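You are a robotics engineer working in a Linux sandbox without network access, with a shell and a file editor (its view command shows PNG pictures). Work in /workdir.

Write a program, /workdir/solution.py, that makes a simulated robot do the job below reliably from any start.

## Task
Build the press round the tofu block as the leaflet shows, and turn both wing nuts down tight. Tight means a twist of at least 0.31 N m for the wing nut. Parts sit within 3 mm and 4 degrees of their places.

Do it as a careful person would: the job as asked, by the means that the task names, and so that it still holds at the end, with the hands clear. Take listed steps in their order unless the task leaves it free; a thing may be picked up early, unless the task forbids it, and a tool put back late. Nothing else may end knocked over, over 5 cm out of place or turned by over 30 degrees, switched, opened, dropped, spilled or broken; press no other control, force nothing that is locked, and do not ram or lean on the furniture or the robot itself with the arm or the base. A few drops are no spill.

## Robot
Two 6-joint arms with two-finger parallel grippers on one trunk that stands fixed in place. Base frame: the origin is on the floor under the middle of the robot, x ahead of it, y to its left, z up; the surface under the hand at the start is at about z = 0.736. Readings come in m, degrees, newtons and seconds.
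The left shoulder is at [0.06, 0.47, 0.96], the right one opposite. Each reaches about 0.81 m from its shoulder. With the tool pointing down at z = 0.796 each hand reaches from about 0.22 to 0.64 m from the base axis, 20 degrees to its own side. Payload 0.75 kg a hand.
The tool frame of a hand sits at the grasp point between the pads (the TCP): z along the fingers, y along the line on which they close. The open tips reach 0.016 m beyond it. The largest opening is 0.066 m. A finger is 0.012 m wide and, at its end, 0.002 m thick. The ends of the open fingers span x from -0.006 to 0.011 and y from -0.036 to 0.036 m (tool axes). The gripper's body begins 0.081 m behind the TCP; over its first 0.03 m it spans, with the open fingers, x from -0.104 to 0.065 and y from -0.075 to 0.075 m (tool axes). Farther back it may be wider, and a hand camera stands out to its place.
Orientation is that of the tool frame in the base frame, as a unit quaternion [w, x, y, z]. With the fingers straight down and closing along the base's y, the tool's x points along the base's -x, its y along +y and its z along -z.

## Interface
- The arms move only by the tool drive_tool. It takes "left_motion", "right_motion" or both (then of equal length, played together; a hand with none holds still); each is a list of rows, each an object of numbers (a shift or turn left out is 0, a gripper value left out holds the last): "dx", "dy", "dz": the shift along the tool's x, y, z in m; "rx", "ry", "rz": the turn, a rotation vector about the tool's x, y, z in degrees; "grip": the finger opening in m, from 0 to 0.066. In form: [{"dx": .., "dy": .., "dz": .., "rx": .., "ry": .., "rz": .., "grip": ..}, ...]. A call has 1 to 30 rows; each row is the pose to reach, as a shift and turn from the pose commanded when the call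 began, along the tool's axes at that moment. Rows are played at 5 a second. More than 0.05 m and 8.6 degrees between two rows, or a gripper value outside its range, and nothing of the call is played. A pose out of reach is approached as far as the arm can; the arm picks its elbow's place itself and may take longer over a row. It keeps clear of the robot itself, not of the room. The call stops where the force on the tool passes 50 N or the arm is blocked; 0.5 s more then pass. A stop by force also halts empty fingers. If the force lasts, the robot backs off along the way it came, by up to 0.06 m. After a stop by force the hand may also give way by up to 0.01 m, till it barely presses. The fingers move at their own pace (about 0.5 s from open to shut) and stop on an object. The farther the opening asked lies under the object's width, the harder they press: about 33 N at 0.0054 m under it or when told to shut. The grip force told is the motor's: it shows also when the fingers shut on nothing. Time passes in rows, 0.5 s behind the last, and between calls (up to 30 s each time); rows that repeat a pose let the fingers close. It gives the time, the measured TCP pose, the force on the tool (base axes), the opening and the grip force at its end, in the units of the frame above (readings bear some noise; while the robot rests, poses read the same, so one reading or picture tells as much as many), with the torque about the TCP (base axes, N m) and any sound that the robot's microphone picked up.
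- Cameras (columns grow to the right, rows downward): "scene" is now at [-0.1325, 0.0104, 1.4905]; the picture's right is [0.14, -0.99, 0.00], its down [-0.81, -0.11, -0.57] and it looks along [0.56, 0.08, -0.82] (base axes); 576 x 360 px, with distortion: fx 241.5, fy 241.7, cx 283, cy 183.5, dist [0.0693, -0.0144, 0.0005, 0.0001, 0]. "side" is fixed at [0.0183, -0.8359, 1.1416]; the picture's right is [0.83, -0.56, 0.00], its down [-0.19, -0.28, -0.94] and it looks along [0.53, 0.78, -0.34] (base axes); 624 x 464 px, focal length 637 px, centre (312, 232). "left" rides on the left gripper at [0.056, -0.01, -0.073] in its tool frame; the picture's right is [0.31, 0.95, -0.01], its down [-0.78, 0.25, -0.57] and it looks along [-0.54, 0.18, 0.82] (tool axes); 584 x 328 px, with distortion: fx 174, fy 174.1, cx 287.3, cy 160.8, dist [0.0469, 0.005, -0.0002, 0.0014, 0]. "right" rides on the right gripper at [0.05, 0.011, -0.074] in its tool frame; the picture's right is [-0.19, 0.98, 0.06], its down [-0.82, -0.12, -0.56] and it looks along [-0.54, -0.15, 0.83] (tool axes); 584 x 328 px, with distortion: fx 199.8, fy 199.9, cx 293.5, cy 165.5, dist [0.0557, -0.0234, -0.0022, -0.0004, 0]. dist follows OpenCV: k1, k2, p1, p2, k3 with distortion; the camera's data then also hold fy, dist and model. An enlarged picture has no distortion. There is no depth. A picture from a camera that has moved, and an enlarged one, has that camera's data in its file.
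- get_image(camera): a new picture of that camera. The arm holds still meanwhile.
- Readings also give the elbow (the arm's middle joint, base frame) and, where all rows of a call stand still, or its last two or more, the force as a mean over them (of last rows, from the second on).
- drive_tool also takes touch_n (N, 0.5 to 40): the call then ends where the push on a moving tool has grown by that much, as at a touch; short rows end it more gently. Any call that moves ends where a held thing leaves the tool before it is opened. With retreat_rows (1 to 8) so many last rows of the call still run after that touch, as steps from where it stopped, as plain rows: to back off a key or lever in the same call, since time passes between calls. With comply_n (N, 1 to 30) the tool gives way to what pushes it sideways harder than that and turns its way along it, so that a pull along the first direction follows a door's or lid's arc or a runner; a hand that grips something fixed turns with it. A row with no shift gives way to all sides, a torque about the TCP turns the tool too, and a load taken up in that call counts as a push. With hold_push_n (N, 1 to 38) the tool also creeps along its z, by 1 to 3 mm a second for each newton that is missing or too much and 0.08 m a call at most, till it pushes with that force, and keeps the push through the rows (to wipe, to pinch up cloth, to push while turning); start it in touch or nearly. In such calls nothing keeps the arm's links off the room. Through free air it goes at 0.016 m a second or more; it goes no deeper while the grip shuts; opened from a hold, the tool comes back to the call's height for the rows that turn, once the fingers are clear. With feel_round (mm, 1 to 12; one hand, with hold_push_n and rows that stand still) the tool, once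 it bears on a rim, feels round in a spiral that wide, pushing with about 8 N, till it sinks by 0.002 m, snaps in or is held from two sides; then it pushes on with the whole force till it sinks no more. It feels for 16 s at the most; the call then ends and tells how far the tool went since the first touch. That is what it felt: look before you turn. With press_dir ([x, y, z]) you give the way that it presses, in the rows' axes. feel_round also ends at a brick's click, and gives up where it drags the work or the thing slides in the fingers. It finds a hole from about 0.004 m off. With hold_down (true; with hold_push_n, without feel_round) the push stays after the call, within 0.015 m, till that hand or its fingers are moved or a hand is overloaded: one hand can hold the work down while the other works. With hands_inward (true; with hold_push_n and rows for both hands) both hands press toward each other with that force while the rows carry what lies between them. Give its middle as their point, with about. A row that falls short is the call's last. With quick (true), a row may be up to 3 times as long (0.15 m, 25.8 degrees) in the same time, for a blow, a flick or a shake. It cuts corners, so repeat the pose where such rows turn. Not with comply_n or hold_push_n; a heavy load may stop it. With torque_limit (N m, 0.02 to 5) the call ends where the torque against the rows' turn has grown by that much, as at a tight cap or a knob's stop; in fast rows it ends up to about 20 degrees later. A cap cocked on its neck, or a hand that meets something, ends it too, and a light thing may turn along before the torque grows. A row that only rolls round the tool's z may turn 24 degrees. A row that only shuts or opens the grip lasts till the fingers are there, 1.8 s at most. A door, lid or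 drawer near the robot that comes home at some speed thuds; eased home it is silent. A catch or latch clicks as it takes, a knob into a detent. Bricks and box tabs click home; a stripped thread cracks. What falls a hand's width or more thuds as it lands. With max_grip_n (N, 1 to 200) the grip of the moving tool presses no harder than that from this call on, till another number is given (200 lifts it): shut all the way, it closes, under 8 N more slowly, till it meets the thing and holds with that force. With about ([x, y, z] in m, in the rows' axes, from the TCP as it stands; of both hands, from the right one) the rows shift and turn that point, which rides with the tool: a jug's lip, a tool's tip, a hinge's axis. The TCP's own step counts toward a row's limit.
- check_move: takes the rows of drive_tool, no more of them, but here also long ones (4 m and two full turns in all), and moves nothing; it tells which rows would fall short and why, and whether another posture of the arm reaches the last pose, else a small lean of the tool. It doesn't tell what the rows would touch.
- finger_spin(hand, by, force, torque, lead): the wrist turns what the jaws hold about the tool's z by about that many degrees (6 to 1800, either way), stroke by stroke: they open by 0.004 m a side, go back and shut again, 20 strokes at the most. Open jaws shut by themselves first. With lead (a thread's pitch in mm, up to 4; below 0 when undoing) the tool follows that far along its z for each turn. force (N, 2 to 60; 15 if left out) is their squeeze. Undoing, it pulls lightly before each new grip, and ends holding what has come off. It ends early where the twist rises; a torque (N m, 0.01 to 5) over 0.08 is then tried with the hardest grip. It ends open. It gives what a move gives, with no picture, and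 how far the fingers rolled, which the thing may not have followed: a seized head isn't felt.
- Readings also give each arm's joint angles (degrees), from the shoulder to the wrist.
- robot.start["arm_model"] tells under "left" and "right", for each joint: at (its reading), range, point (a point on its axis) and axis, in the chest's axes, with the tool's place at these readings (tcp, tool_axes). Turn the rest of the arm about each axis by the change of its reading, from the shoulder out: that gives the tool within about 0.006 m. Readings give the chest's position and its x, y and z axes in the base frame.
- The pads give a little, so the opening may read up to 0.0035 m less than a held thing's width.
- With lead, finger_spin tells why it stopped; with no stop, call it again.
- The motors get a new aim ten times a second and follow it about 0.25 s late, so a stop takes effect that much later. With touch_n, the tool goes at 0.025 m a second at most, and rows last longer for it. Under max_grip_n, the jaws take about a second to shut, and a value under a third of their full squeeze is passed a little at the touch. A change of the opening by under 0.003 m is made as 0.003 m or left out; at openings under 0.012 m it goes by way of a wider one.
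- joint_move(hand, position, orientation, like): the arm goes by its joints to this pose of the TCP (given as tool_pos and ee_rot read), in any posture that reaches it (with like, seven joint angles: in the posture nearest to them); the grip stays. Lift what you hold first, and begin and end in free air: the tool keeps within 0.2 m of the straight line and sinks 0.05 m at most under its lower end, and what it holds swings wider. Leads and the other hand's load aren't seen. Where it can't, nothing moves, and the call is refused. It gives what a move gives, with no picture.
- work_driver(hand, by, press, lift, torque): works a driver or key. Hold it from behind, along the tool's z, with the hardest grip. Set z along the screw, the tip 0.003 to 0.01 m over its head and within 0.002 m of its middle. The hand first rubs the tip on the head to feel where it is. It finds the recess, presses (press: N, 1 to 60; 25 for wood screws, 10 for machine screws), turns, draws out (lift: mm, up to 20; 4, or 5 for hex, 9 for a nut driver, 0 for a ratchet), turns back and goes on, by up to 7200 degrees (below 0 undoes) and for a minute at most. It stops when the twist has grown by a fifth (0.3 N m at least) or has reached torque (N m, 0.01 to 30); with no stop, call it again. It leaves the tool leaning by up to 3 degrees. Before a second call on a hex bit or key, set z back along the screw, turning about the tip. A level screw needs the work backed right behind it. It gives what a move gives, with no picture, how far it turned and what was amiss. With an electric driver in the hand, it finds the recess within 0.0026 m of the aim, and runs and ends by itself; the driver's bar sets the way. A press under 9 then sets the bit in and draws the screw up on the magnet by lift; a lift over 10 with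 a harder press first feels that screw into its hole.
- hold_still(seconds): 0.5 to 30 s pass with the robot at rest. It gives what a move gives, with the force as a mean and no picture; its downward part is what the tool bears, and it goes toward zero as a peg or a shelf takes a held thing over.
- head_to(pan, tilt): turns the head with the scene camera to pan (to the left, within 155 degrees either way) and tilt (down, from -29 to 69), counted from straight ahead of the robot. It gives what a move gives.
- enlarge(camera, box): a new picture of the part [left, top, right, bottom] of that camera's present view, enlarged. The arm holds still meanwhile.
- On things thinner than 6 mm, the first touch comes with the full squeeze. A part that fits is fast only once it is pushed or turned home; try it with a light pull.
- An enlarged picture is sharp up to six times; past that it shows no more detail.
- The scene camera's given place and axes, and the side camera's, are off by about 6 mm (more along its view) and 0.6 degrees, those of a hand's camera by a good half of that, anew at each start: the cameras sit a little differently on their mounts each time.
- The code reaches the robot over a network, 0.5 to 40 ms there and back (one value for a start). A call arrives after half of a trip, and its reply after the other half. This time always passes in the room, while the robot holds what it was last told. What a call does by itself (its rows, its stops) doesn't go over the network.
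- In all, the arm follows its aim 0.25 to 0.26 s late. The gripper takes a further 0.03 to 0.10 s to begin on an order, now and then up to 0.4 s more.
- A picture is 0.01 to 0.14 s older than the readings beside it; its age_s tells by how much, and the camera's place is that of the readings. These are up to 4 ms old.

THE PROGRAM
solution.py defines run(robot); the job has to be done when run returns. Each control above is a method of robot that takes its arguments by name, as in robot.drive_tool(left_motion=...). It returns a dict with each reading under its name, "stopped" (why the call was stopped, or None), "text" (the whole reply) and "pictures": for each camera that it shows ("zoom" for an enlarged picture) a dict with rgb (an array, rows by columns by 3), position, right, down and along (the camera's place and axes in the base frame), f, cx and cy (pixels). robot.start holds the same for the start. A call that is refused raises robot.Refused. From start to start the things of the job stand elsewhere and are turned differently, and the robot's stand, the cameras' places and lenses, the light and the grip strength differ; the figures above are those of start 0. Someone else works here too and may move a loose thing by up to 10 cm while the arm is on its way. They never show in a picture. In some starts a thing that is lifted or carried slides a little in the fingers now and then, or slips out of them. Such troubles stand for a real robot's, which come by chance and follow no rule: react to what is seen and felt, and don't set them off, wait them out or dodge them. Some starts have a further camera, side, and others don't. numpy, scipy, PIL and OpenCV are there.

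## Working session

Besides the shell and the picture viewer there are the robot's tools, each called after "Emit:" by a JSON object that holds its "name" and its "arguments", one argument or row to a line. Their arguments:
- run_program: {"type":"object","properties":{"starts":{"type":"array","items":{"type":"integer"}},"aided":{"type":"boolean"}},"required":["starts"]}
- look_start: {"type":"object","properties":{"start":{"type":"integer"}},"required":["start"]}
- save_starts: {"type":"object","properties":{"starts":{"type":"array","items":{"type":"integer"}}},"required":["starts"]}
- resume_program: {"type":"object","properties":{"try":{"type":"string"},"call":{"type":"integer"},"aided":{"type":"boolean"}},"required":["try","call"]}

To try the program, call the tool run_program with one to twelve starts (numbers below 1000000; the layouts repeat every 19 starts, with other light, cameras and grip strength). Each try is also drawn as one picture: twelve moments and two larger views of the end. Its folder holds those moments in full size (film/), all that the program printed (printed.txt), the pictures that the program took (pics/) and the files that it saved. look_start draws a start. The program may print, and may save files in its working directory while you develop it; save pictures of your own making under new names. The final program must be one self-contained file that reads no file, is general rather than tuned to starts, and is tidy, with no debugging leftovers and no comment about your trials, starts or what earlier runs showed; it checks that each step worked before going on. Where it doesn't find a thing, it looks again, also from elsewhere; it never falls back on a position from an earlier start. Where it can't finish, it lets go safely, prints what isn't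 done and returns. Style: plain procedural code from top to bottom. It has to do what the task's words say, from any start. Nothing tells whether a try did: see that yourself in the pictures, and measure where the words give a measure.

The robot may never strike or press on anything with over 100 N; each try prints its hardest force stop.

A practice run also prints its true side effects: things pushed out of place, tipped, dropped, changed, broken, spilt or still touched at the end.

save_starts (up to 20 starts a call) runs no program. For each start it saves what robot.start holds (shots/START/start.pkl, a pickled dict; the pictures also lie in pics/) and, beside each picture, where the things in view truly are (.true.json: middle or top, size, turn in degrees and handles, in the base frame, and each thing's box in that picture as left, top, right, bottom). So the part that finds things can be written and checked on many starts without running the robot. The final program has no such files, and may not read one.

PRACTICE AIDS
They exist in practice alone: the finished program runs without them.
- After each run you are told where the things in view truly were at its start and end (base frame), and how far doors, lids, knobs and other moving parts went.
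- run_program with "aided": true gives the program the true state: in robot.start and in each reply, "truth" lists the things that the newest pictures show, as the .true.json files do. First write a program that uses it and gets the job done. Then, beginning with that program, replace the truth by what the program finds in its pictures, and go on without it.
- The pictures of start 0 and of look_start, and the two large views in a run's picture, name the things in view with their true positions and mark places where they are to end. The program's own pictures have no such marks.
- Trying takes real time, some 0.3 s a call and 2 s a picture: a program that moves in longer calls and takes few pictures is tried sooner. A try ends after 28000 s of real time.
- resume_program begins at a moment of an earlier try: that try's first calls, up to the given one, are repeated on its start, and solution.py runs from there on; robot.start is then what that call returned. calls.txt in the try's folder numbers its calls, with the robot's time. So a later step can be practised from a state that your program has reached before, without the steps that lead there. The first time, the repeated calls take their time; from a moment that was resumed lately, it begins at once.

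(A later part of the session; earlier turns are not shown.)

```bash
cd /workdir && cat src/e_kinematics.py src/f_motion.py src/g_look.py
```

```text
# ---------------------------------------------------------------- the arms' kinematics
# Joints, in radians and with the same sense on both sides: waist, shoulder, elbow, forearm roll, wrist, hand roll.

UPPER_ARM, UPPER_ARM_LEAN, FOREARM, HAND = 0.30585, 11.22 * DEG, 0.3, 0.2
JOINT_AXES = np.array([Z, Y, Y, Z, Y, Z])
LOWEST = np.array([-150, -60, 26, -100, 14, -168]) * DEG
HIGHEST = np.array([150, 69, 150, 100, 120, 168]) * DEG
TABLE = 0.736
MIDDLE = np.array([0.45, 0, TABLE])


def solve_joints(arm, poses):
    """The joints that give these tool poses. Out of reach, the elbow comes out below its limit."""
    axes = poses[..., :3, :3]
    wrist = poses[..., :3, 3] - HAND * axes[..., 2] - arm["shoulder"]
    span = np.linalg.norm(wrist, axis=-1)
    waist = np.arctan2(wrist[..., 1], wrist[..., 0])
    bend = np.arccos(np.clip((span ** 2 - UPPER_ARM ** 2 - FOREARM ** 2) / (2 * UPPER_ARM * FOREARM), -1, 1))
    upper = np.arccos(wrist[..., 2] / span) - np.arctan2(FOREARM * np.sin(bend), UPPER_ARM + FOREARM * np.cos(bend))
    forearm = Rotation.from_euler("ZY", np.stack([waist, upper + bend], -1)).as_matrix()
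    rest = np.swapaxes(forearm, -1, -2) @ axes
    return np.stack([waist, upper - UPPER_ARM_LEAN, bend + UPPER_ARM_LEAN, np.arctan2(rest[..., 1, 2], rest[..., 0, 2]),
                     np.arccos(np.clip(rest[..., 2, 2], -1, 1)), np.arctan2(rest[..., 2, 1], -rest[..., 2, 0])], -1)


def arm_frames(arm, joints):
    """The frame behind each joint, and last the tool's."""
    elbow = UPPER_ARM * (np.sin(UPPER_ARM_LEAN) * X + np.cos(UPPER_ARM_LEAN) * Z)
    frames = [shift(arm["shoulder"])]
    for link, axis, angle in zip((0, 0, elbow, FOREARM * Z, 0, 0), JOINT_AXES, joints):
        frames.append(frames[-1] @ shift(link) @ turn(axis * angle))
    return np.array(frames[1:] + [frames[-1] @ shift(HAND * Z)])


def within_limits(joints):
    return ((joints > LOWEST) & (joints < HIGHEST)).all(-1)


# ---------------------------------------------------------------- where a hand truly is
# An arm's error is a shift and turn of the whole arm, a stretch of the room, a shift of the tool, the joints' offsets,
# a wobble of two wrist joints, and a remainder that holds only near the present pose. A Kalman filter follows it.

WHOLE, STRETCH, TOOL, OFFSETS, WOBBLE, LOCAL = slice(6), 6, slice(7, 10), slice(10, 16), slice(16, 20), slice(20, 26)
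ERROR_SPREAD = np.r_[[10 * MM] * 3, [0.6 * DEG] * 3, 0.015, [0.8 * MM] * 3, np.r_[0.7, 0.4, 0.3, 2.2, 2.4, 1.8] * DEG,
                     [0.15 * DEG] * 4, [0.35 * MM] * 3, [0.07 * DEG] * 3]


def joint_offsets(error, joints):
    offsets = error[OFFSETS] + 0 * joints
    offsets[..., 3:5] += error[WOBBLE][:2] * np.sin(joints[..., 3:5]) + error[WOBBLE][2:] * np.cos(joints[..., 3:5])
    return offsets


def stretched(poses, factor):
    poses = np.array(poses)
    poses[..., :3, 3] = MIDDLE + (poses[..., :3, 3] - MIDDLE) * factor
    return poses


def true_pose(arm, joints, change=0):
    """Where the tool is when the joints read so."""
    error = arm["error"] + change
    pose = stretched(arm_frames(arm, joints + joint_offsets(error, joints))[-1], 1 + error[STRETCH])
    return twist(error[WHOLE], MIDDLE) @ pose @ shift(error[TOOL]) @ twist(error[LOCAL], 0 * Z)


def hand_pose(arm):
    return true_pose(arm, arm["joints"])


def joints_for(arm, poses):
    """What the joints must read for the tool to be truly at these poses."""
    error = arm["error"]
    poses = inverse(twist(error[WHOLE], MIDDLE)) @ poses @ inverse(shift(error[TOOL]) @ twist(error[LOCAL], 0 * Z))
    joints = solve_joints(arm, stretched(poses, 1 / (1 + error[STRETCH])))
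    return joints - joint_offsets(error, joints - error[OFFSETS])


def error_effects(arm, joints):
    pose = true_pose(arm, joints)
    return np.array([difference(pose, true_pose(arm, joints, 1e-5 * way)) for way in np.eye(len(ERROR_SPREAD))]).T / 1e-5


def learn_error(arm, joints, pose, doubt):
    """Takes in that the tool was seen at this pose, with that doubt left, while the joints read so."""
    effects = error_effects(arm, joints)
    expected = effects @ arm["doubt"] @ effects.T
    gain = np.linalg.solve(expected, effects @ arm["doubt"]).T
    for _ in range(2):
        arm["error"] = arm["error"] + gain @ difference(true_pose(arm, joints), pose)
    arm["doubt"] = arm["doubt"] - gain @ (expected - doubt) @ gain.T


def forget_error(arm, which, factor=1.0):
    arm["error"][which] = 0
    arm["doubt"][which, :] = arm["doubt"][:, which] = 0
    own = np.arange(len(ERROR_SPREAD))[which]
    arm["doubt"][own, own] = (factor * ERROR_SPREAD[which]) ** 2


# ---------------------------------------------------------------- moving the arms
# A joint comes to rest short of its command, by an amount that depends on the way it went. The command leads by that.

SIDES = ("left", "right")
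OPEN = 0.066


def new_arm(start, side):
    model = start["arm_model"][side]
    chest = shift(start["chest position"])
    chest[:3, :3] = np.transpose(start["chest axes"])
    tool = shift(model["tcp"])
    tool[:3, :3] = Rotation.from_matrix(np.transpose(model["tool_axes"])).as_matrix()
    arm = dict(side=side, shoulder=carry_points(chest, model["point"][1]), error=0 * ERROR_SPREAD,
               doubt=np.diag(ERROR_SPREAD ** 2), mount=inverse(chest @ tool) @ camera_pose(start["pictures"][side]),
               learned=np.zeros((2, 6)), grip=OPEN, held=None)
    note_readings(arm, start)
    return arm


def note_readings(arm, reply):
    side = arm["side"]
    arm["angles"] = reply[side + "_joint angles"]
    sense = -1 if side == "left" else 1
    joints = np.delete(arm["angles"], 2) * [sense, 1, 1, sense, 1, sense] * DEG
    frames = arm_frames(arm, joints)
    place = frames[-1, :3, 3]
    rates = np.cross(np.einsum("nij,nj->ni", frames[:-1, :3, :3], JOINT_AXES), place - frames[:-1, :3, 3]).T
    arm["joints"] = joints + np.linalg.pinv(rates) @ (reply[side + "_tool_pos"] - place)
    arm["opening"] = reply[side + "_width"]
    arm["twist"] = float(frames[-1, :3, 2] @ reply[side + "_ft_torque"])


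def leads(arm, joints):
    """By how much the command must lead each joint when it falls (first row) and when it grows (second row)."""
    forearm = FOREARM * np.sin(joints[1] + joints[2])
    radius = UPPER_ARM * np.sin(joints[1] + UPPER_ARM_LEAN) + forearm
    usual = [[-0.3, -4.2 * radius, -3.3 * forearm, -0.07, -0.3, -0.2], [0.3, -0.45, -0.1, 0.07, -0.15, 0.2]]
    return np.array(usual) * DEG + arm["learned"]


def take_command(cell, arm):
    """Commands the arm to stay where it is, so that its command is known."""
    arm["command"] = arm["joints"] + leads(arm, arm["joints"]).mean(0)
    pose = arm_frames(arm, arm["command"])[-1]
    orientation = np.roll(Rotation.from_matrix(pose[:3, :3]).as_quat(), 1)
    note_readings(arm, cell["robot"].joint_move(hand=arm["side"], position=pose[:3, 3].tolist(),
                                                orientation=orientation.tolist(), like=arm["angles"]))


def play(cell, tracks, **options):
    """Plays rows of joint commands, given as (arm, rows) for one arm or both. Gives why it was stopped, if it was."""
    for first in range(0, len(tracks[0][1]), 30):
        motions = {}
        for arm, commands in tracks:
            origin = inverse(arm_frames(arm, arm["command"])[-1])
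            motions[arm["side"] + "_motion"] = rows = []
            for command in commands[first:first + 30]:
                step = origin @ arm_frames(arm, command)[-1]
                values = np.r_[step[:3, 3], turn_vector(step) / DEG, arm["grip"]]
                rows.append(dict(zip(("dx", "dy", "dz", "rx", "ry", "rz", "grip"), values.tolist())))
                arm["command"] = command
        reply = cell["robot"].drive_tool(**motions, **options)
        for arm in cell["arms"]:
            note_readings(arm, reply)
        if reply["stopped"]:
            for arm, _ in tracks:
                take_command(cell, arm)
            return reply["stopped"]
    return None


def row_counts(arm, path, pace):
    """How many rows each leg of a joint path takes at so many metres a row."""
    poses = [arm_frames(arm, joints)[-1] for joints in path]
    steps = np.array([difference(a, b) for a, b in zip(poses, poses[1:])])
    turns = np.linalg.norm(steps[:, 3:], axis=1) / min(7.5 * DEG, pace / 0.12)
    return np.maximum(np.linalg.norm(steps[:, :3], axis=1) / pace, turns) + 1e-6


def follow(cell, paths, pace, learn=True, **options):
    """Moves through joint readings, given as (arm, path) for one arm or both, easing in and out."""
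    legs = len(paths[0][1])
    marks = np.linspace(0, legs, legs * int(np.ceil(16 / legs)) + 1)
    fine = [interpolate(marks, np.arange(legs + 1), np.r_[[arm["joints"]], path]) for arm, path in paths]
    counts = np.max([row_counts(arm, path, pace) for (arm, _), path in zip(paths, fine)], 0)
    rows = int(counts.sum() + 3)
    speeds = np.minimum(np.minimum(np.arange(rows), np.arange(rows)[::-1]) + 1, 3)
    progress = np.r_[0, np.cumsum(speeds)] / speeds.sum() * counts.sum()
    tracks, ways = [], []
    for (arm, _), path in zip(paths, fine):
        aims = interpolate(progress, np.r_[0, np.cumsum(counts)], path)
        commands, way = [arm["command"]], np.zeros(6)
        for before, aim in zip(aims, aims[1:]):
            way = np.where(abs(aim - before) > 1e-7, np.sign(aim - before), way)
            commands.append(np.where(way == 0, commands[-1], aim + np.choose(way > 0, leads(arm, aim))))
        tracks.append((arm, commands[1:] + commands[-1:] * 2))
        ways.append(way)
    stopped = play(cell, tracks, **options)
    if learn and not stopped:
        for (arm, _), path, way in zip(paths, fine, ways):
            short = np.clip(path[-1] - arm["joints"], -DEG, DEG) * (way != 0)
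            gain = 0.3 + np.r_[0.4, 0.4, 0.3, 0, 0, 0.15] * [way < 0, way > 0]
            arm["learned"] = np.clip(arm["learned"] + gain * short, -2 * DEG, 2 * DEG)
    return stopped


def straight_path(arm, goal):
    pose = hand_pose(arm)
    path = joints_for(arm, np.array([between(pose, goal, share) for share in np.linspace(0, 1, 9)[1:]]))
    path[:, 5] = np.unwrap(np.r_[arm["joints"][5], path[:, 5]])[1:]
    return np.clip(path, LOWEST - 0.7 * DEG, HIGHEST + 0.7 * DEG)


def move_straight(cell, arm, goal, pace, **options):
    return follow(cell, [(arm, straight_path(arm, goal))], pace, **options)


def set_grip(cell, arm, opening, force=200):
    arm["grip"] = float(np.clip(opening, 0, OPEN))
    return play(cell, [(arm, [arm["command"]] * (3 if force > 30 else 10))], max_grip_n=force)


def weighed_misses(pose, goal, points):
    """How far points that ride with the tool are from their goals; height and slant count less than the rest."""
    shifts = (carry_points(goal, points) - carry_points(pose, points)) * [1, 1, 0.3]
    return np.r_[shifts.ravel() / np.sqrt(len(points)), 0.02 * difference(pose, goal)[3:]]


def step_to(cell, arm, goal, points, learn=True):
    """A short, exact move of points that ride with the tool. Stiff joints stay still where the wrist can make up."""
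    joints = joints_for(arm, goal)
    joints[5] = arm["joints"][5] + wrap(joints[5] - arm["joints"][5])
    limited = np.clip(joints, LOWEST - 0.7 * DEG, HIGHEST + 0.7 * DEG)
    still = abs(limited - arm["joints"]) < np.r_[0.12, 0.07, 0.7, 0, 0, 0] * DEG
    free = ~still & (limited == joints)
    joints = np.where(still, arm["joints"], limited)
    misses = [weighed_misses(true_pose(arm, joints + 1e-5 * way), goal, points) for way in np.eye(7, 6)]
    joints[free] += np.linalg.lstsq((misses[6] - np.array(misses[:6])[free]).T / 1e-5, misses[6])[0]
    return follow(cell, [(arm, [joints])], 4 * MM, learn)


# ---------------------------------------------------------------- looking

PART_COUNTS = {"tofu": 1, "wide side": 2, "plate": 1, "narrow side": 2, "bar": 1, "wide end": 2, "narrow end": 2,
               "collar": 2, "nut": 2}
WORK_AREA = (0.24, 0.8, -0.6, 0.6)
UPPER_ARM_SHAPE, FOREARM_SHAPE = box_shape((-35, -45, 0), (95, 45, 335)), box_shape((-32, -35, -310), (32, 35, 25))


def hand_body(arm, margin=1.5 * MM):
    return dict(shape=gripper_shape(arm["opening"], arm["mount"][:3, 3]), pose=hand_pose(arm), margin=margin)


def finger_body(arm):
    body = hand_body(arm, 0.8 * MM)
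    body["shape"]["solids"] = body["shape"]["solids"][:4]
    return body


def arm_bodies(cell):
    bodies = []
    for arm in cell["arms"]:
        frames = twist(arm["error"][WHOLE], MIDDLE) @ arm_frames(arm, arm["joints"])
        bodies += [hand_body(arm, 3 * MM), dict(shape=UPPER_ARM_SHAPE, pose=frames[1]),
                   dict(shape=FOREARM_SHAPE, pose=frames[3])]
    return bodies


def enlarged(cell, name, pose, points):
    """An enlarged picture in which that camera, at that pose, shows these points."""
    picture = cell["robot"].start["pictures"][name]
    whole = np.array(picture["rgb"].shape[1::-1])
    pixels = project(dict(pose=pose, f=picture["f"], centre=(picture["cx"], picture["cy"])), points)[0]
    size = whole * np.clip((np.ptp(pixels, axis=0) / whole).max(), 1 / 6, 0.98)
    corner = np.clip((pixels.min(0) + pixels.max(0) - size) / 2, 0, whole - size)
    return cell["robot"].enlarge(camera=name, box=np.r_[corner, corner + size].astype(int).tolist())["pictures"]["zoom"]


def scene_view(cell, points):
    scene = cell["scene"]
    view = make_view(enlarged(cell, "scene", scene["pose"], points), scene["grey"], scene["pose"])
    view["hiding"] = arm_bodies(cell)
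    return view


def hand_view(cell, arm, points=None):
    side, pose = arm["side"], hand_pose(arm) @ arm["mount"]
    if points is None:
        picture = cell["robot"].get_image(camera=side)["pictures"][side]
    else:
        picture = enlarged(cell, side, pose, points)
    view = make_view(picture, arm["grey"], pose)
    view.update(hiding=[finger_body(arm)], joints=arm["joints"])
    return view


def table_views(cell):
    near, far = WORK_AREA[:2]
    return [scene_view(cell, box_corners((near, y - 0.3, TABLE), (far, y + 0.3, TABLE + 0.03))) for y in (-0.3, 0, 0.3)]


def fit_hand(arm, own_views, other_views, bodies, freedoms, others=()):
    """A fit in which the hand may be elsewhere than thought. Gives the tool's pose and the doubt about it."""
    joints = own_views[0]["joints"]
    tool = dict(pose=true_pose(arm, joints))
    riders = [tool] + [body for body in bodies if body is arm["held"]]
    for view in own_views:
        view["pose"], view["hiding"][0]["pose"] = tool["pose"] @ arm["mount"], tool["pose"]
        riders += [view, view["hiding"][0]]
    effects = error_effects(arm, joints)
    free = freedom(riders, tool["pose"][:3, 3], effects @ arm["doubt"] @ effects.T)
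    fit(own_views + other_views, bodies, [free] + freedoms, others)
    return tool["pose"], free["doubt"]


def resize(cell, size):
    cell.update(size=size, shapes=part_shapes(size))
    for part in cell["parts"]:
        part["shape"] = cell["shapes"][part["kind"]]


def find_base(cell, views):
    """Finds the base; how far off it seems tells the size of all the parts."""
    eye = cell["scene"]["pose"][:3, 3]
    found = []
    for size in np.arange(0.93, 1.14, 0.05) * MM:
        for base in search(views[1:2], part_shapes(size)["base"], [shift(Z * TABLE)], WORK_AREA, [], 1):
            fit(views, [base], [freedom([base], base["pose"][:3, 3], [0.02, 0.01, 0.02, 0, 0, DEG])])
            factor = (eye[2] - TABLE) / (eye[2] - base["pose"][2, 3])
            base["pose"][:3, 3] = eye + (base["pose"][:3, 3] - eye) * factor
            found.append(dict(base, kind="base", size=size * factor))
    cell["base"] = max(found, key=lambda base: base["match"], default=dict(match=0))
    if cell["base"]["match"] < 0.7:
        raise Failed("the base was not found")
    cell["parts"] = [cell["base"]]
    resize(cell, cell["base"]["size"])


def find_parts(cell, views):
    for kind, count in PART_COUNTS.items():
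        for _ in range(count):
            rest = shift(Z * (TABLE + 4 * MM * (kind == "tofu")))
            found = search(views, cell["shapes"][kind], [rest], WORK_AREA, cell["parts"])
            if found and found[0]["match"] > 0.75:
                cell["parts"].append(dict(found[0], kind=kind))


def find_dish(cell, views):
    tofu = parts_of(cell, "tofu")[0]
    dish = dict(kind="dish", shape=cell["shapes"]["dish"], pose=shift(Z * (TABLE - tofu["pose"][2, 3])) @ tofu["pose"])
    fit(views, [dish], [sliding(dish, 8 * MM, DEG)], cell["parts"])
    cell["parts"].append(dish)


def parts_of(cell, kind):
    return [part for part in cell["parts"] if part["kind"] == kind]


def lookout_joints(arm):
    """High poses from which a hand's camera sees its side of the table."""
    outward = np.sign(arm["shoulder"][1])
    poses = []
    for x, y, tilt, aside, roll in ((0.42, 0.33, 0, 0, -130), (0.58, 0.33, 15, 15, -60), (0.52, 0.18, 20, -20, 0),
                                    (0.42, 0.08, 25, 15, 70), (0.36, 0.17, 0, -10, 140)):
        bearing = np.arctan2(outward * y - arm["shoulder"][1], x - arm["shoulder"][0])
        poses.append(level_pose((x, outward * y, TABLE + 0.21), bearing) @ turn(np.r_[aside, -tilt, 0] * DEG)
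                     @ turn(Y * np.pi) @ turn(-Z * outward * roll * DEG))
    return joints_for(arm, np.array(poses))


def relearn(arm, sightings, stretch):
    forget_error(arm, slice(None))
    forget_error(arm, STRETCH, stretch)
    for view, free in sightings:
        tool = view["pose"] @ inverse(arm["mount"])
        learn_error(arm, view["joints"], tool, free["doubt"])
        forget_error(arm, LOCAL)


def calibrate(cell, scene_views):
    """Finds where the cameras truly sit, how the arms err, and how large the parts truly are."""
    parts, sightings = cell["parts"], []
    for arm in cell["arms"]:
        views = []
        for joints in lookout_joints(arm):
            follow(cell, [(arm, [joints])], 0.045)
            views.append(hand_view(cell, arm))
        park(cell)
        on_tool = [dict(view, pose=arm["mount"], hiding=[]) for view in views]
        fit(on_tool, [dict(finger_body(arm), pose=np.eye(4), margin=0)],
            [freedom(on_tool, arm["mount"][:3, 3], [3 * MM] * 3 + [0.25 * DEG] * 3)])
        arm["mount"] = on_tool[0]["pose"]
        good = []
        for least, view in itertools.product((0.7, 0.55, 0.45), views):
            if not among(view, good):
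                tool, doubt = fit_hand(arm, [view], [], parts, [])
                if view["match"] > least:
                    learn_error(arm, view["joints"], tool, doubt)
                    forget_error(arm, LOCAL, 4)
                    good.append(view)
        if len(good) < 3:
            raise Failed(f"the {arm['side']} hand's camera did not find the parts")
        sightings.append([(view, freedom([view] + view["hiding"], view["hiding"][0]["pose"][:3, 3],
                                         [2 * MM] * 3 + [0.5 * DEG] * 3)) for view in good])
    head = freedom(scene_views + [cell["scene"]], cell["base"]["pose"][:3, 3], [2 * MM] * 3 + [0.6 * DEG] * 3)
    fit(scene_views + [view for own in sightings for view, _ in own], parts,
        [head] + [free for own in sightings for _, free in own] + [sliding(part, 2 * MM, 2 * DEG) for part in parts[1:]],
        rounds=4, guess=False)
    for arm, own in zip(cell["arms"], sightings):
        relearn(arm, own, 1)
    factor = 1 / (1 + np.mean([arm["error"][STRETCH] for arm in cell["arms"]]))
    for thing in parts + scene_views + [cell["scene"]] + [view for own in sightings for view, _ in own]:
        thing["pose"] = stretched(thing["pose"], factor)
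    resize(cell, cell["size"] * factor)
    for arm, own in zip(cell["arms"], sightings):
        relearn(arm, own, 0.2)


def survey(robot):
    start = robot.start
    cell = dict(robot=robot, arms=[new_arm(start, side) for side in SIDES], parts=[], built=[], fixtures=[])
    for arm in cell["arms"]:
        arm["grey"] = table_grey(start["pictures"][arm["side"]], TABLE)
        take_command(cell, arm)
    follow(cell, [(arm, [parked_joints(arm)]) for arm in cell["arms"]], 0.045)
    robot.head_to(pan=0, tilt=50)
    picture = robot.get_image(camera="scene")["pictures"]["scene"]
    cell["scene"] = dict(pose=camera_pose(picture), grey=table_grey(picture, TABLE))
    views = table_views(cell)
    find_base(cell, views)
    find_parts(cell, views)
    calibrate(cell, views)
    find_dish(cell, views)
    robot_frame = twist(np.mean([arm["error"][WHOLE] for arm in cell["arms"]], 0), MIDDLE)
    cell["front"] = carry_points(robot_frame, (0.225, 0, TABLE)) * [1, 1, 0] + Z * TABLE
    cell["fixtures"] = [dict(shape=box_shape((-400, -700, 0), (5, 700, 15)), pose=shift(cell["front"]))]
    return cell


def centre_of(body):
    return carry_points(body["pose"], Z * body["shape"]["top"] / 2)


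def look(cell, arm, target, spread, axes=np.eye(3), about=None):
    """Fits the hand, the target and the parts round it to new pictures. Tells whether the target was there.

    spread is how far the target may have shifted and turned, along these axes and about that point.
    """
    middle, base = centre_of(target), cell["base"]
    radius = max(target["shape"]["span"] + 0.03, 0.06)
    frame = middle + ring_ways(8) * radius
    own = [hand_view(cell, arm)] + ([hand_view(cell, arm, middle + ring_ways(8) * 0.045)] if radius < 0.07 else [])
    scene = scene_view(cell, np.r_[frame + Z * 0.02, frame - Z * 0.06])
    near = [part for part in cell["parts"] if length(centre_of(part) - middle) < 0.15 + part["shape"]["span"]]
    before = [part["pose"] for part in cell["parts"]]
    freedoms = [sliding(part, 0.5 * MM, 0.4 * DEG) for part in near if not among(part, [target, base])]
    press = spread if target is base else [1.5 * MM, 1.5 * MM, 0, 0, 0, 0.6 * DEG]
    freedoms.append(freedom([base] + cell["built"], base["pose"][:3, 3], press))
    if target is not base:
        freedoms.append(freedom([target], middle if about is None else about, spread, axes))
    tool, doubt = fit_hand(arm, own, [scene], near, freedoms, [part for part in cell["parts"] if not among(part, near)])
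    found = target["match"] > 0.65 and target["seen"] > 12
    for part, pose in zip(cell["parts"], before):
        if not found or (part["match"] < 0.6 and not among(part, [base] + cell["built"])):
            part["pose"] = pose
    if found:
        learn_error(arm, arm["joints"], tool, doubt)
    return found
```

```bash
cd /workdir && cat src/h_plan.py src/i_steps.py src/j_base.py src/k_build.py
```

```text
# ---------------------------------------------------------------- choosing grips and ways

HOVER = 0.035
# Ways to pinch a part, in mm: turn of the closing line, width, places along and across that line, heights of the
# fingertips, top of the faces.
PINCHES = {"tofu": [(0, 50, 0, (0, 10, 20, 32, 44), (12, 18, 24), 38)],
           "dish": [(90, 3, 71, (0, 12, 24), (6, 7.5), 12), (0, 3, 39, (0, 28, 56), (6, 7.5), 12)],
           "narrow side": [(0, 12, 0, (0, 20, 40, 52), (7, 11), 20)],
           "wide end": [(0, 12, 0, (0, 10, 20, 47), (26, 32), 40)],
           "wide side": [(0, 12, 0, (0, 20, 40, 52), (25, 30), 40)],
           "narrow end": [(0, 12, 0, (0, 10, 20, 47), (7, 11), 20)],
           "plate": [(0, 24, 0, (0, 14, 27), (17, 22, 25), 33)],
           "bar": [(0, 28, 0, (0, 20, 45, 80, 108), (5, 9, 12), 18)],
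           "collar": [(spin, 20, 0, (0,), (4, 6), 10) for spin in range(0, 180, 15)],
           "nut": [(0, 16, 0, (0,), (4, 6), 10), (0, 4, 0, (16,), (11,), 20), (90, 42, 0, (0,), (11,), 20)]}
TILTS, LEANS = (0, 12, 24, 34, 42, 48), (0, 7, 15, 22, 29, 36)
SAFE_OFFSET = {"tofu": 12, "plate": 25, "nut": 8}


def both_signs(values):
    return sorted({sign * value for value in values for sign in (-1, 1)})


def pinch_pose(tips, spin, tilt, lean, flip):
    return (shift(tips) @ turn(Z * spin * DEG) @ turn(Y * (180 + tilt) * DEG) @ turn(X * lean * DEG)
            @ turn(Z * flip * DEG) @ shift(-np.r_[2.7, 0, TIP] * MM))


def grips_on(cell, kind):
    """Poses of the tool in a part's frame, with their widths and costs, and whether they hold it square and balanced."""
    rows, safe = [], SAFE_OFFSET.get(kind, 45)
    for spin, width, aside, places, heights, top in PINCHES[kind]:
        leans = LEANS[:2] if kind == "collar" or (kind == "nut" and spin) else LEANS
        for side, place, tilt, lean, height, flip in itertools.product(
                *(both_signs(values) for values in ((aside,), places, TILTS, leans)), heights, (0, 180)):
            tips = carry_points(turn(Z * spin * DEG), (place, side, height)) * cell["size"]
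            depth = top - height - width / 2 * abs(np.tan(lean * DEG)) * np.cos(tilt * DEG) + 5 * abs(np.sin(tilt * DEG))
            cost = (0.6 * (tilt / 45) ** 2 + (lean / 10) ** 2 + min((place / safe) ** 2, 1.5)
                    + 0.05 * (height - heights[0]) + 6 * ramp(depth, 6, 1) ** 2)
            if depth > 1:
                rows.append((pinch_pose(tips, spin, tilt, lean, flip), width * cell["size"] / np.cos(lean * DEG), cost,
                             abs(lean) < 10, abs(place) < 1.2 * safe and not aside))
    return dict(zip(("pose", "width", "cost", "square", "balanced"), (np.array(column) for column in zip(*rows))))


def subset(grips, which):
    return {name: values[which] for name, values in grips.items()}


def obstacles(cell, *but):
    return [body for body in cell["parts"] + cell["fixtures"] if not among(body, but)]


def reach_costs(arm, poses):
    joints = joints_for(arm, poses)
    costs = (ramp(joints[..., 2], 55 * DEG, 26 * DEG) ** 2 + ramp(joints[..., 4], 35 * DEG, 14 * DEG) ** 2
             + ramp(abs(joints[..., 5]), 150 * DEG, 168 * DEG) + 0.5 * ramp(joints[..., 1], 66 * DEG, 69 * DEG))
    return np.where(within_limits(joints), costs, np.inf)


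def hand_costs(arm, poses, openings, bodies, wanted, hover=HOVER):
    """How hard it is for the arm to come down to these poses with the wanted room round its hand; inf if it can't."""
    costs = np.maximum(reach_costs(arm, poses), reach_costs(arm, shift(Z * hover) @ poses))
    openings = np.broadcast_to(np.minimum(openings, OPEN), costs.shape)
    for opening in np.unique(openings[np.isfinite(costs)]):
        own = np.flatnonzero((openings == opening) & np.isfinite(costs))
        shape = gripper_shape(opening, arm["mount"][:3, 3])
        room = np.minimum(gaps(shape, poses[own], bodies, wanted), 3 * (lowest(shape, poses[own]) - TABLE))
        costs[own] += np.where(room > 0, 4 * ramp(room, wanted, 0) ** 2, np.inf)
    return costs


def pick_options(cell, arm, part, grips):
    """The grips by which the arm can take the part, each with its opening, the best first."""
    bodies = obstacles(cell, part) if part["kind"] == "dish" else obstacles(cell)
    openings = np.minimum(grips["width"] + np.c_[[26, 16, 8]] * MM, OPEN).clip(0.013)
    costs = np.array([hand_costs(arm, part["pose"] @ grips["pose"], opening, bodies, 7 * MM) for opening in openings])
    grips = dict(grips, cost=grips["cost"] + costs.min(0), opening=np.choose(costs.argmin(0), openings))
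    return subset(grips, np.argsort(grips["cost"])[:np.isfinite(grips["cost"]).sum()])


def place_costs(cell, arm, part, aims, grips):
    """For each aim (a pose for the part, how far above it must hover, a cost) and grip, how hard it is to get there."""
    return np.array([aim["cost"] + hand_costs(arm, aim["pose"] @ grips["pose"], grips["width"] + 4 * MM,
                                              obstacles(cell, part), 5 * MM, aim["hover"]) for aim in aims])


def placing_grips(cell, arm, part, aims, grips):
    grips = subset(grips, grips["square"] & grips["balanced"])
    grips["cost"] = grips["cost"] + place_costs(cell, arm, part, aims, grips).min(0)
    return subset(grips, np.argsort(grips["cost"])[:np.isfinite(grips["cost"]).sum()])


def free_motions(cell, group, keep_clear=()):
    """Motions over the table that would leave these parts at a free spot."""
    origin = group[0]["pose"][:3, 3]
    places = np.mgrid[0.28:0.66:0.025, -0.55:0.56:0.025, 0:1].reshape(3, -1).T + Z * origin[2]
    turns = [turn(Z * yaw * DEG, origin) for yaw in range(-90, 91, 15)]
    motions = np.array([shift(place - origin) @ yaw for place in places if length(place - origin) < 0.3 for yaw in turns])
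    for part in group:
        spots = motions @ part["pose"]
        far = (spots[:, 0, :3] @ part["shape"]["corners"].T).max(1) + spots[:, 0, 3]
        motions = motions[(far < 0.68) & (gaps(part["shape"], spots, obstacles(cell, *group) + list(keep_clear)) > 0.02)]
    return motions


def slide_track(origin, motions):
    """The motions on the way to these, for a slide in which the origin goes straight."""
    start = shift(origin)
    return np.array([[twist(whole * share, origin) for share in np.linspace(0, 1, 9)[1:]]
                     for whole in (difference(start, motion @ start) for motion in motions)]).reshape(-1, 8, 4, 4)


def staging_plan(cell, group, motions, onward):
    """The best way to give the parts one of these motions, by sliding or by carrying; onward is what each costs."""
    best = dict(cost=np.inf)
    origin, others = group[0]["pose"][:3, 3], obstacles(cell, *group)
    costs = onward + 3 * np.linalg.norm((motions @ np.r_[origin, 1])[:, :3] - origin, axis=1) + 0.5 * (1 - motions[:, 0, 0])
    good = np.argsort(costs)[:600]
    tracks, costs = slide_track(origin, motions[good]), costs[good]
    slides = np.ones(len(good), bool)
    for part in group:
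        room = gaps(part["shape"], tracks.reshape(-1, 4, 4) @ part["pose"], others).reshape(-1, 8)
        slides &= room.min(1, initial=1) > min(8 * MM, gaps(part["shape"], [part["pose"]], others)[0])
    for part, arm in itertools.product(group if len(good) else [], cell["arms"]):
        options = pick_options(cell, arm, part, grips_on(cell, part["kind"]))
        for grip in (subset(options, number) for number in range(min(len(options["cost"]), 60))):
            tool = part["pose"] @ grip["pose"]
            carried = 0.7 if grip["balanced"] and len(group) == 1 else np.inf
            totals = grip["cost"] + costs + np.where(slides, 0, carried)
            few = np.argsort(totals + reach_costs(arm, tracks[:, -1] @ tool))[:8]
            if totals[few].min() < best["cost"]:
                on_way = hand_costs(arm, tracks[few].reshape(-1, 4, 4) @ tool, grip["opening"], others, 7 * MM).reshape(-1, 8)
                totals = totals[few] + np.where(slides[few], on_way.max(1), on_way[:, -1])
                if totals.min() < best["cost"]:
                    choice = few[totals.argmin()]
                    best = dict(cost=totals.min(), arm=arm, part=part, grip=grip, group=group, slide=slides[choice],
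                                track=tracks[choice] @ part["pose"])
    return best


def plan_transfer(cell, part, aims):
    """How to take the part: straight to one of its aims, or first to a spot where it can be gripped better."""
    group = [part] + [dish for dish in parts_of(cell, "dish")
                      if part["kind"] == "tofu" and length((dish["pose"] - part["pose"])[:3, 3]) < 0.035]
    grips, motions = grips_on(cell, part["kind"]), free_motions(cell, group)
    best, onward = dict(cost=np.inf), np.full(len(motions), np.inf)
    for arm in cell["arms"]:
        placing = placing_grips(cell, arm, part, aims, grips)
        options = pick_options(cell, arm, part, placing) if len(placing["cost"]) else placing
        if len(options["cost"]) and options["cost"][0] < best["cost"]:
            best = dict(cost=options["cost"][0], arm=arm, part=part, grip=subset(options, 0))
        for pose, cost in zip(placing["pose"][:12], placing["cost"]):
            onward = np.minimum(onward, cost + reach_costs(arm, motions @ part["pose"] @ pose))
    onward += 2 if part["kind"] == "tofu" else 1.2
    if best["cost"] > onward.min(initial=np.inf):
        best = min(best, staging_plan(cell, group, motions, onward), key=lambda plan: plan["cost"])
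    return best


def raised(arm, joints, level):
    """The joints with the tool lifted to that height over the table, drawn in where the reach needs it."""
    pose = shift(Z * max(0, TABLE + level - true_pose(arm, joints)[2, 3])) @ arm_frames(arm, joints)[-1]
    wrist = carry_points(pose, -HAND * Z) - arm["shoulder"]
    excess = max(0, length(wrist[:2]) - np.sqrt(0.601 ** 2 - wrist[2] ** 2))
    return np.clip(solve_joints(arm, shift(-unit(wrist * [1, 1, 0]) * excess) @ pose), LOWEST, HIGHEST)


def clear_path(cell, arm, goal):
    """The lowest way to these joints on which the hand and its load keep clear of everything."""
    hand = gripper_shape(max(arm["opening"], arm["grip"]), arm["mount"][:3, 3])
    loads = [(hand, np.eye(4))] + ([(arm["held"]["shape"], arm["hold"])] if arm["held"] else [])
    bodies = obstacles(cell, arm["held"])
    for level in np.arange(0.03, 0.31, 0.03):
        path = [raised(arm, arm["joints"], level), raised(arm, goal, level), goal]
        poses = np.array([true_pose(arm, joints) for joints in np.linspace(path[0], path[1], 30)])
        if all(min(gaps(shape, poses @ hold, bodies).min(), lowest(shape, poses @ hold).min() - TABLE) > 0.014
               for shape, hold in loads):
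            break
    return path


def travel(cell, arm, goal):
    stopped = follow(cell, [(arm, clear_path(cell, arm, goal))], 0.02 if arm["held"] else 0.03)
    forget_error(arm, LOCAL)
    return stopped


def parked_joints(arm):
    return solve_joints(arm, shift((0.26, 0.62 * np.sign(arm["shoulder"][1]), TABLE + 0.28)) @ turn(Y * np.pi))


def park(cell, *but):
    """Takes the arms out of the head's view and out of each other's way."""
    for arm in cell["arms"]:
        if not among(arm, but) and length(arm["joints"] - parked_joints(arm)) > 10 * DEG:
            travel(cell, arm, parked_joints(arm))


# ---------------------------------------------------------------- taking a part and setting it down

def grip_force(part):
    return 5 if part["kind"] == "tofu" else 200


def look_at_load(cell, arm):
    """Sees how the load sits in the fingers now."""
    part = arm["held"]
    for factor in (1, 3):
        tool = hand_pose(arm)
        part["pose"] = tool @ arm["hold"]
        spread = factor * np.r_[2 * MM, 1 * MM, 2 * MM, 5 * DEG, 5 * DEG, 3 * DEG]
        if look(cell, arm, part, spread, tool[:3, :3], carry_points(tool, Z * 0.012)):
            arm["hold"] = inverse(hand_pose(arm)) @ part["pose"]
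            return
    raise Failed(f"the {part['kind']} is not seen in the fingers")


def look_at_lying(cell, arm, part, far, angle):
    """Sees where a part lies. Its turn doesn't show if it is round, and is then left as it was."""
    before = part["pose"]
    if not look(cell, arm, part, [far, far, 0, 0, 0, angle]):
        raise Failed(f"the {part['kind']} is not where it was")
    if part["kind"] == "collar":
        part["pose"] = shift(part["pose"][:3, 3] - before[:3, 3]) @ before


def take_hold(cell, arm, part, grip, force):
    park(cell, arm)
    arm["grip"] = grip["opening"]
    travel(cell, arm, joints_for(arm, shift(Z * HOVER) @ part["pose"] @ grip["pose"]))
    look_at_lying(cell, arm, part, 3 * MM, 3 * DEG)
    goal, tips = part["pose"] @ grip["pose"], [Z * TIP * MM]
    for height in (0.024, 0.008, 0):
        step_to(cell, arm, shift(Z * height) @ goal, tips, height > 0)
    miss = difference(hand_pose(arm), goal)
    if length(miss[:3]) > 4 * MM:
        raise Failed(f"the fingers did not get round the {part['kind']}")
    set_grip(cell, arm, 0, force)
    print('   pick miss', miss / U6, 'opening', arm["opening"] / MM, 'of', grip["width"] / MM)
    if arm["opening"] < 0.8 * grip["width"] - 4 * MM:
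        raise Failed(f"the fingers missed the {part['kind']}")
    arm.update(held=part, hold=inverse(hand_pose(arm)) @ part["pose"])


def pick_up(cell, arm, part, grip):
    take_hold(cell, arm, part, grip, grip_force(part))
    move_straight(cell, arm, shift(Z * HOVER) @ hand_pose(arm), 8 * MM)
    forget_error(arm, LOCAL, 3)
    look_at_load(cell, arm)


def let_go(cell, arm, opening, hover=HOVER):
    part, arm["held"] = arm["held"], None
    pose = hand_pose(arm)
    part["pose"] = pose @ arm["hold"]
    set_grip(cell, arm, opening)
    move_straight(cell, arm, shift(Z * hover) @ pose, 5 * MM)
    forget_error(arm, LOCAL, 3)


def stage(cell, plan):
    """Slides or carries a part to another spot on the table."""
    arm, part, grip, spot = plan["arm"], plan["part"], plan["grip"], plan["track"][-1]
    if plan["slide"]:
        take_hold(cell, arm, part, grip, min(grip_force(part), 20))
        riders = [(other, inverse(part["pose"]) @ other["pose"]) for other in plan["group"]]
        follow(cell, [(arm, joints_for(arm, shift(Z * MM) @ plan["track"] @ grip["pose"]))], 6 * MM, False)
    else:
        pick_up(cell, arm, part, grip)
        riders = [(part, np.eye(4))]
        goal = spot @ grip["pose"]
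        goal = shift(Z * max(0, TABLE - lowest(part["shape"], goal @ arm["hold"]))) @ goal
        travel(cell, arm, joints_for(arm, shift(Z * HOVER) @ goal))
        for height in (0.01, 0):
            step_to(cell, arm, shift(Z * height) @ goal, [Z * TIP * MM], height > 0)
    let_go(cell, arm, grip["opening"])
    moved = difference(spot, part["pose"]) * [1, 1, 0, 0, 0, 1]
    for other, offset in riders:
        other["pose"] = twist(moved, spot[:3, 3]) @ spot @ offset
    for other, _ in riders:
        look_at_lying(cell, arm, other, 8 * MM, 8 * DEG)


# ---------------------------------------------------------------- bringing the base within reach

def rod_grip(cell, arm, poses):
    """The best grip low on the nearer rod for taking the base through these poses, and its cost."""
    base = cell["base"]
    end = np.sign(base["pose"][:3, 0] @ Y * arm["shoulder"][1])
    grips = np.array([pinch_pose(np.r_[end * ROD_X, 0, 45] * cell["size"], spin, tilt, 0, flip) @ shift(Z * 8 * MM)
                      for spin in range(0, 360, 10) for tilt in (25, 35, 45, 52) for flip in (0, 180)])
    costs = sum(hand_costs(arm, pose @ grips, 0.036, obstacles(cell, base) + [dict(base, pose=pose)], 0.012)
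                for pose in poses)
    return grips[costs.argmin()], costs.min()


def base_track(cell, goal):
    return np.array([between(cell["base"]["pose"], goal, share) for share in np.linspace(0, 1, 9)])


def best_stand(cell):
    """Where both arms reach over the base best, with the fewest parts in the way there."""
    base, options = cell["base"], []
    yaw = np.sign(yaw_of(base["pose"])) * 90 * DEG
    for y in np.arange(-0.07, 0.011, 0.005):
        track = base_track(cell, level_pose(cell["front"] + (68 * cell["size"] + 0.02, y, 0), yaw))
        blockers = [part for part in cell["parts"][1:] if gaps(base["shape"], track[1:], [part]).min() < 8 * MM]
        options.append((len(blockers) + 30 * abs(y + 0.035), track, blockers))
    return min(options, key=lambda option: option[0])[1:]


def pull_base(cell):
    base = cell["base"]
    track, blockers = best_stand(cell)
    print('blockers', [b['kind'] for b in blockers], track[-1][:3, 3])
    grips = []
    for arm in cell["arms"]:
        grip, cost = rod_grip(cell, arm, track[::2])
        if not np.isfinite(cost):
            raise Failed("the rods can't be reached")
        grips.append(grip)
        arm["grip"] = 0.036
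        travel(cell, arm, joints_for(arm, shift(Z * HOVER) @ base["pose"] @ grip))
        if not look(cell, arm, base, [3 * MM, 3 * MM, 0, 0, 0, 2 * DEG]):
            raise Failed("the base is not where it was")
        move_straight(cell, arm, base["pose"] @ grip, 8 * MM)
        set_grip(cell, arm, 0, 15)
    follow(cell, [(arm, joints_for(arm, track[1:] @ grip)) for arm, grip in zip(cell["arms"], grips)], 6 * MM, False)
    for arm, grip in zip(cell["arms"], grips):
        print(difference(hand_pose(arm), track[-1] @ grip) / U6)
    base["pose"] = shift(np.mean([difference(track[-1] @ grip, hand_pose(arm))[:3] * [1, 1, 0]
                                  for arm, grip in zip(cell["arms"], grips)], 0)) @ track[-1]
    for arm in cell["arms"]:
        set_grip(cell, arm, 0.036)
        move_straight(cell, arm, shift(Z * HOVER) @ hand_pose(arm), 8 * MM)
    if not look(cell, cell["arms"][1], base, [6 * MM, 6 * MM, 0, 0, 0, 3 * DEG]):
        raise Failed("the base did not follow")


# ---------------------------------------------------------------- building the press

# In the leaflet's order: a part's places on the base (x, y, z in mm, and its turn), how far above them it starts to
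# engage, and the boards that it has to line up with.
STEPS = {"tofu": ([(0, 0, BED, 0)], 0, ()),
         "narrow side": ([(0, y, DECK, 0) for y in (-SIDE_Y, SIDE_Y)], 0, ()),
         "wide end": ([(x, 0, DECK, 90) for x in (-END_X, END_X)], 20, ("narrow side",)),
         "wide side": ([(0, y, DECK + 20, 0) for y in (-SIDE_Y, SIDE_Y)], 20, ("wide end",)),
         "narrow end": ([(x, 0, DECK + 40, 90) for x in (-END_X, END_X)], 20, ("wide side",)),
         "plate": ([(0, 0, BED + TOFU, 0)], 18, ("wide side", "narrow end")),
         "bar": ([(0, 0, BED + TOFU + PLATE, 0)], 40, ()),
         "collar": ([(x, 0, BED + TOFU + PLATE + BAR, 0) for x in (-ROD_X, ROD_X)], 22, ()),
         "nut": ([(x, 0, BED + TOFU + PLATE + BAR + COLLAR, 0) for x in (-ROD_X, ROD_X)], 12, ())}


def free_places(cell, kind):
    return [place for place in STEPS[kind][0] if all(part["place"] != place for part in cell["built"])]


def place_pose(cell, place):
    return cell["base"]["pose"] @ level_pose(np.array(place[:3]) * cell["size"], place[3] * DEG)


def offset_from(pose, seat):
    """The shift and turn from the seat to the pose, taking a part turned end for end as the same."""
    return difference(seat @ turn(Z * np.pi * (pose[:3, 0] @ seat[:3, 0] < 0)), pose)


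def seat_pose(cell, kind, place):
    """The place as it is now: it follows the boards that are there."""
    seat = place_pose(cell, place)
    posts = carry_points(cell["base"]["pose"], np.array(box_corners((-END_X, -SIDE_Y, 0), (END_X, SIDE_Y, 0))[::2])
                         * cell["size"]) * [1, 1, 0] + Z * seat[2, 3]
    rates, moves = [], []
    for board in (part for part in cell["built"] if part["kind"] in STEPS[kind][2]):
        own = place_pose(cell, board["place"])
        motion = twist(offset_from(board["pose"], own), own[:3, 3])
        for post in posts:
            on_board, on_seat = (abs(carry_points(inverse(pose), post)[1]) < 5 * MM for pose in (own, seat))
            if on_board and (on_seat or kind == "plate"):
                rates.append(np.c_[X, Y, np.cross(Z, post - seat[:3, 3])][:2])
                moves.append((carry_points(motion, post) - post)[:2])
    if rates:
        x, y, yaw = np.linalg.lstsq(np.concatenate(rates), np.concatenate(moves))[0]
        seat = twist(np.r_[x, y, 0, 0, 0, yaw], seat[:3, 3]) @ seat
    return seat


def release_poses(cell, kind):
    """Poses at which a part may be let go, counted from its seat, with their costs."""
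    yaws = range(0, 360, 30 if kind in ("collar", "nut") else 180)
    ways = [(np.eye(4), 0)]
    if kind == "narrow side":
        ways += [(turn(X * lean * DEG, -np.sign(lean) * Y * BOARD / 2 * cell["size"]), (lean / 22) ** 4)
                 for lean in both_signs((15, 19, 23))]
    if kind == "wide end":
        ways += [(shift(Z * height * MM), height / 8) for height in (3, 6)]
    return [(turn(Z * yaw * DEG) @ pose, cost) for yaw in yaws for pose, cost in ways]


def aims_for(cell, kind):
    hover = max(STEPS[kind][1] * cell["size"] + 0.012, HOVER)
    return [dict(place=place, release=release, pose=seat_pose(cell, kind, place) @ release, hover=hover, cost=cost)
            for place in free_places(cell, kind) for release, cost in release_poses(cell, kind)]


def part_ends(part):
    return np.array([-X, X]) * 0.8 * part["shape"]["corners"][:, 0].max()


def wiggle(cell, arm, goal, radius):
    path = [twist(np.r_[way[:2] * radius * min(1, (step + 1) / 6), 0, 0, 0, 0], goal[:3, 3]) @ goal
            for step, way in enumerate(np.tile(ring_ways(6), (2, 1)))]
    follow(cell, [(arm, joints_for(arm, np.array(path + [goal])))], 2 * MM, False)


def lower_into(cell, arm, goal, entry):
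    """Lowers the load gently from just over where it engages. Tells whether it got down."""
    ends = carry_points(arm["hold"], part_ends(arm["held"]))
    wiggles = 0
    for _ in range(int(entry / (3 * MM)) + 8):
        height = hand_pose(arm)[2, 3] - goal[2, 3]
        if height < 0.6 * MM:
            return True
        wanted = max(height - 5 * MM, -0.7 * MM)
        step_to(cell, arm, shift(Z * wanted) @ goal, ends, False)
        print('      lower %.1f' % (wanted / MM), difference(goal, hand_pose(arm)) / U6)
        if hand_pose(arm)[2, 3] - goal[2, 3] > height - 1.5 * MM:
            if height < 2.5 * MM:
                return True
            wiggles += 1
            if wiggles > 2:
                return False
            wiggle(cell, arm, shift(Z * (wanted + MM)) @ goal, (1 + wiggles) * MM)
            print('      wiggle', difference(goal, hand_pose(arm)) / U6)
    return False


def put_in(cell, arm, grip):
    part = arm["held"]
    kind = part["kind"]
    entry, aims = STEPS[kind][1] * cell["size"], aims_for(cell, kind)
    costs = place_costs(cell, arm, part, aims, dict(pose=inverse(arm["hold"])[None], width=grip["width"]))[:, 0]
    if not np.isfinite(costs.min()):
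        raise Failed(f"the {kind} sits badly in the fingers")
    aim = aims[costs.argmin()]
    print('   aim', aim['place'], difference(np.eye(4), aim['release']) / U6, costs.min())
    travel(cell, arm, joints_for(arm, shift(Z * aim["hover"]) @ aim["pose"] @ inverse(arm["hold"])))
    for attempt in range(4):
        for height in (entry + 7 * MM, entry + 3 * MM):
            look_at_load(cell, arm)
            pose = seat_pose(cell, kind, aim["place"]) @ aim["release"]
            goal = pose @ inverse(arm["hold"])
            for extra in (2 * MM, 0):
                step_to(cell, arm, shift(Z * (height + extra)) @ goal, carry_points(arm["hold"], part_ends(part)))
        if lower_into(cell, arm, goal, entry):
            look_at_load(cell, arm)
            print('   down', difference(pose, part["pose"]) / U6)
            misses = carry_points(part["pose"], part_ends(part)) - carry_points(pose, part_ends(part))
            if abs(misses).max() < 2.5 * MM:
                break
    let_go(cell, arm, grip["width"] + 4 * MM, aim["hover"] + 0.015)
    part["pose"] = part["pose"] @ inverse(aim["release"])
    if not look(cell, arm, part, np.r_[[2 * MM] * 3, 4 * DEG, 2 * DEG, 2 * DEG], part["pose"][:3, :3]):
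        raise Failed(f"the {kind} is not in its place")
    print('   PLACED', kind, offset_from(part["pose"], place_pose(cell, aim["place"])) / U6)
    part["place"] = aim["place"]
    cell["built"].append(part)


def build_in(cell, kind):
    for _ in range(4):
        aims = aims_for(cell, kind)
        plan = min((plan_transfer(cell, part, aims) for part in parts_of(cell, kind) if not among(part, cell["built"])),
                   key=lambda plan: plan["cost"])
        if not np.isfinite(plan["cost"]):
            raise Failed(f"no hand can take the {kind} where it is")
        print('PLAN', plan['part']['kind'], '%.1f' % plan['cost'], plan['arm']['side'], gd(plan['grip']), (plan['slide'], difference(plan['part']['pose'], plan['track'][-1]) / U6) if 'track' in plan else '')
        if "track" in plan:
            stage(cell, plan)
        else:
            pick_up(cell, plan["arm"], plan["part"], plan["grip"])
            put_in(cell, plan["arm"], plan["grip"])
            return
```

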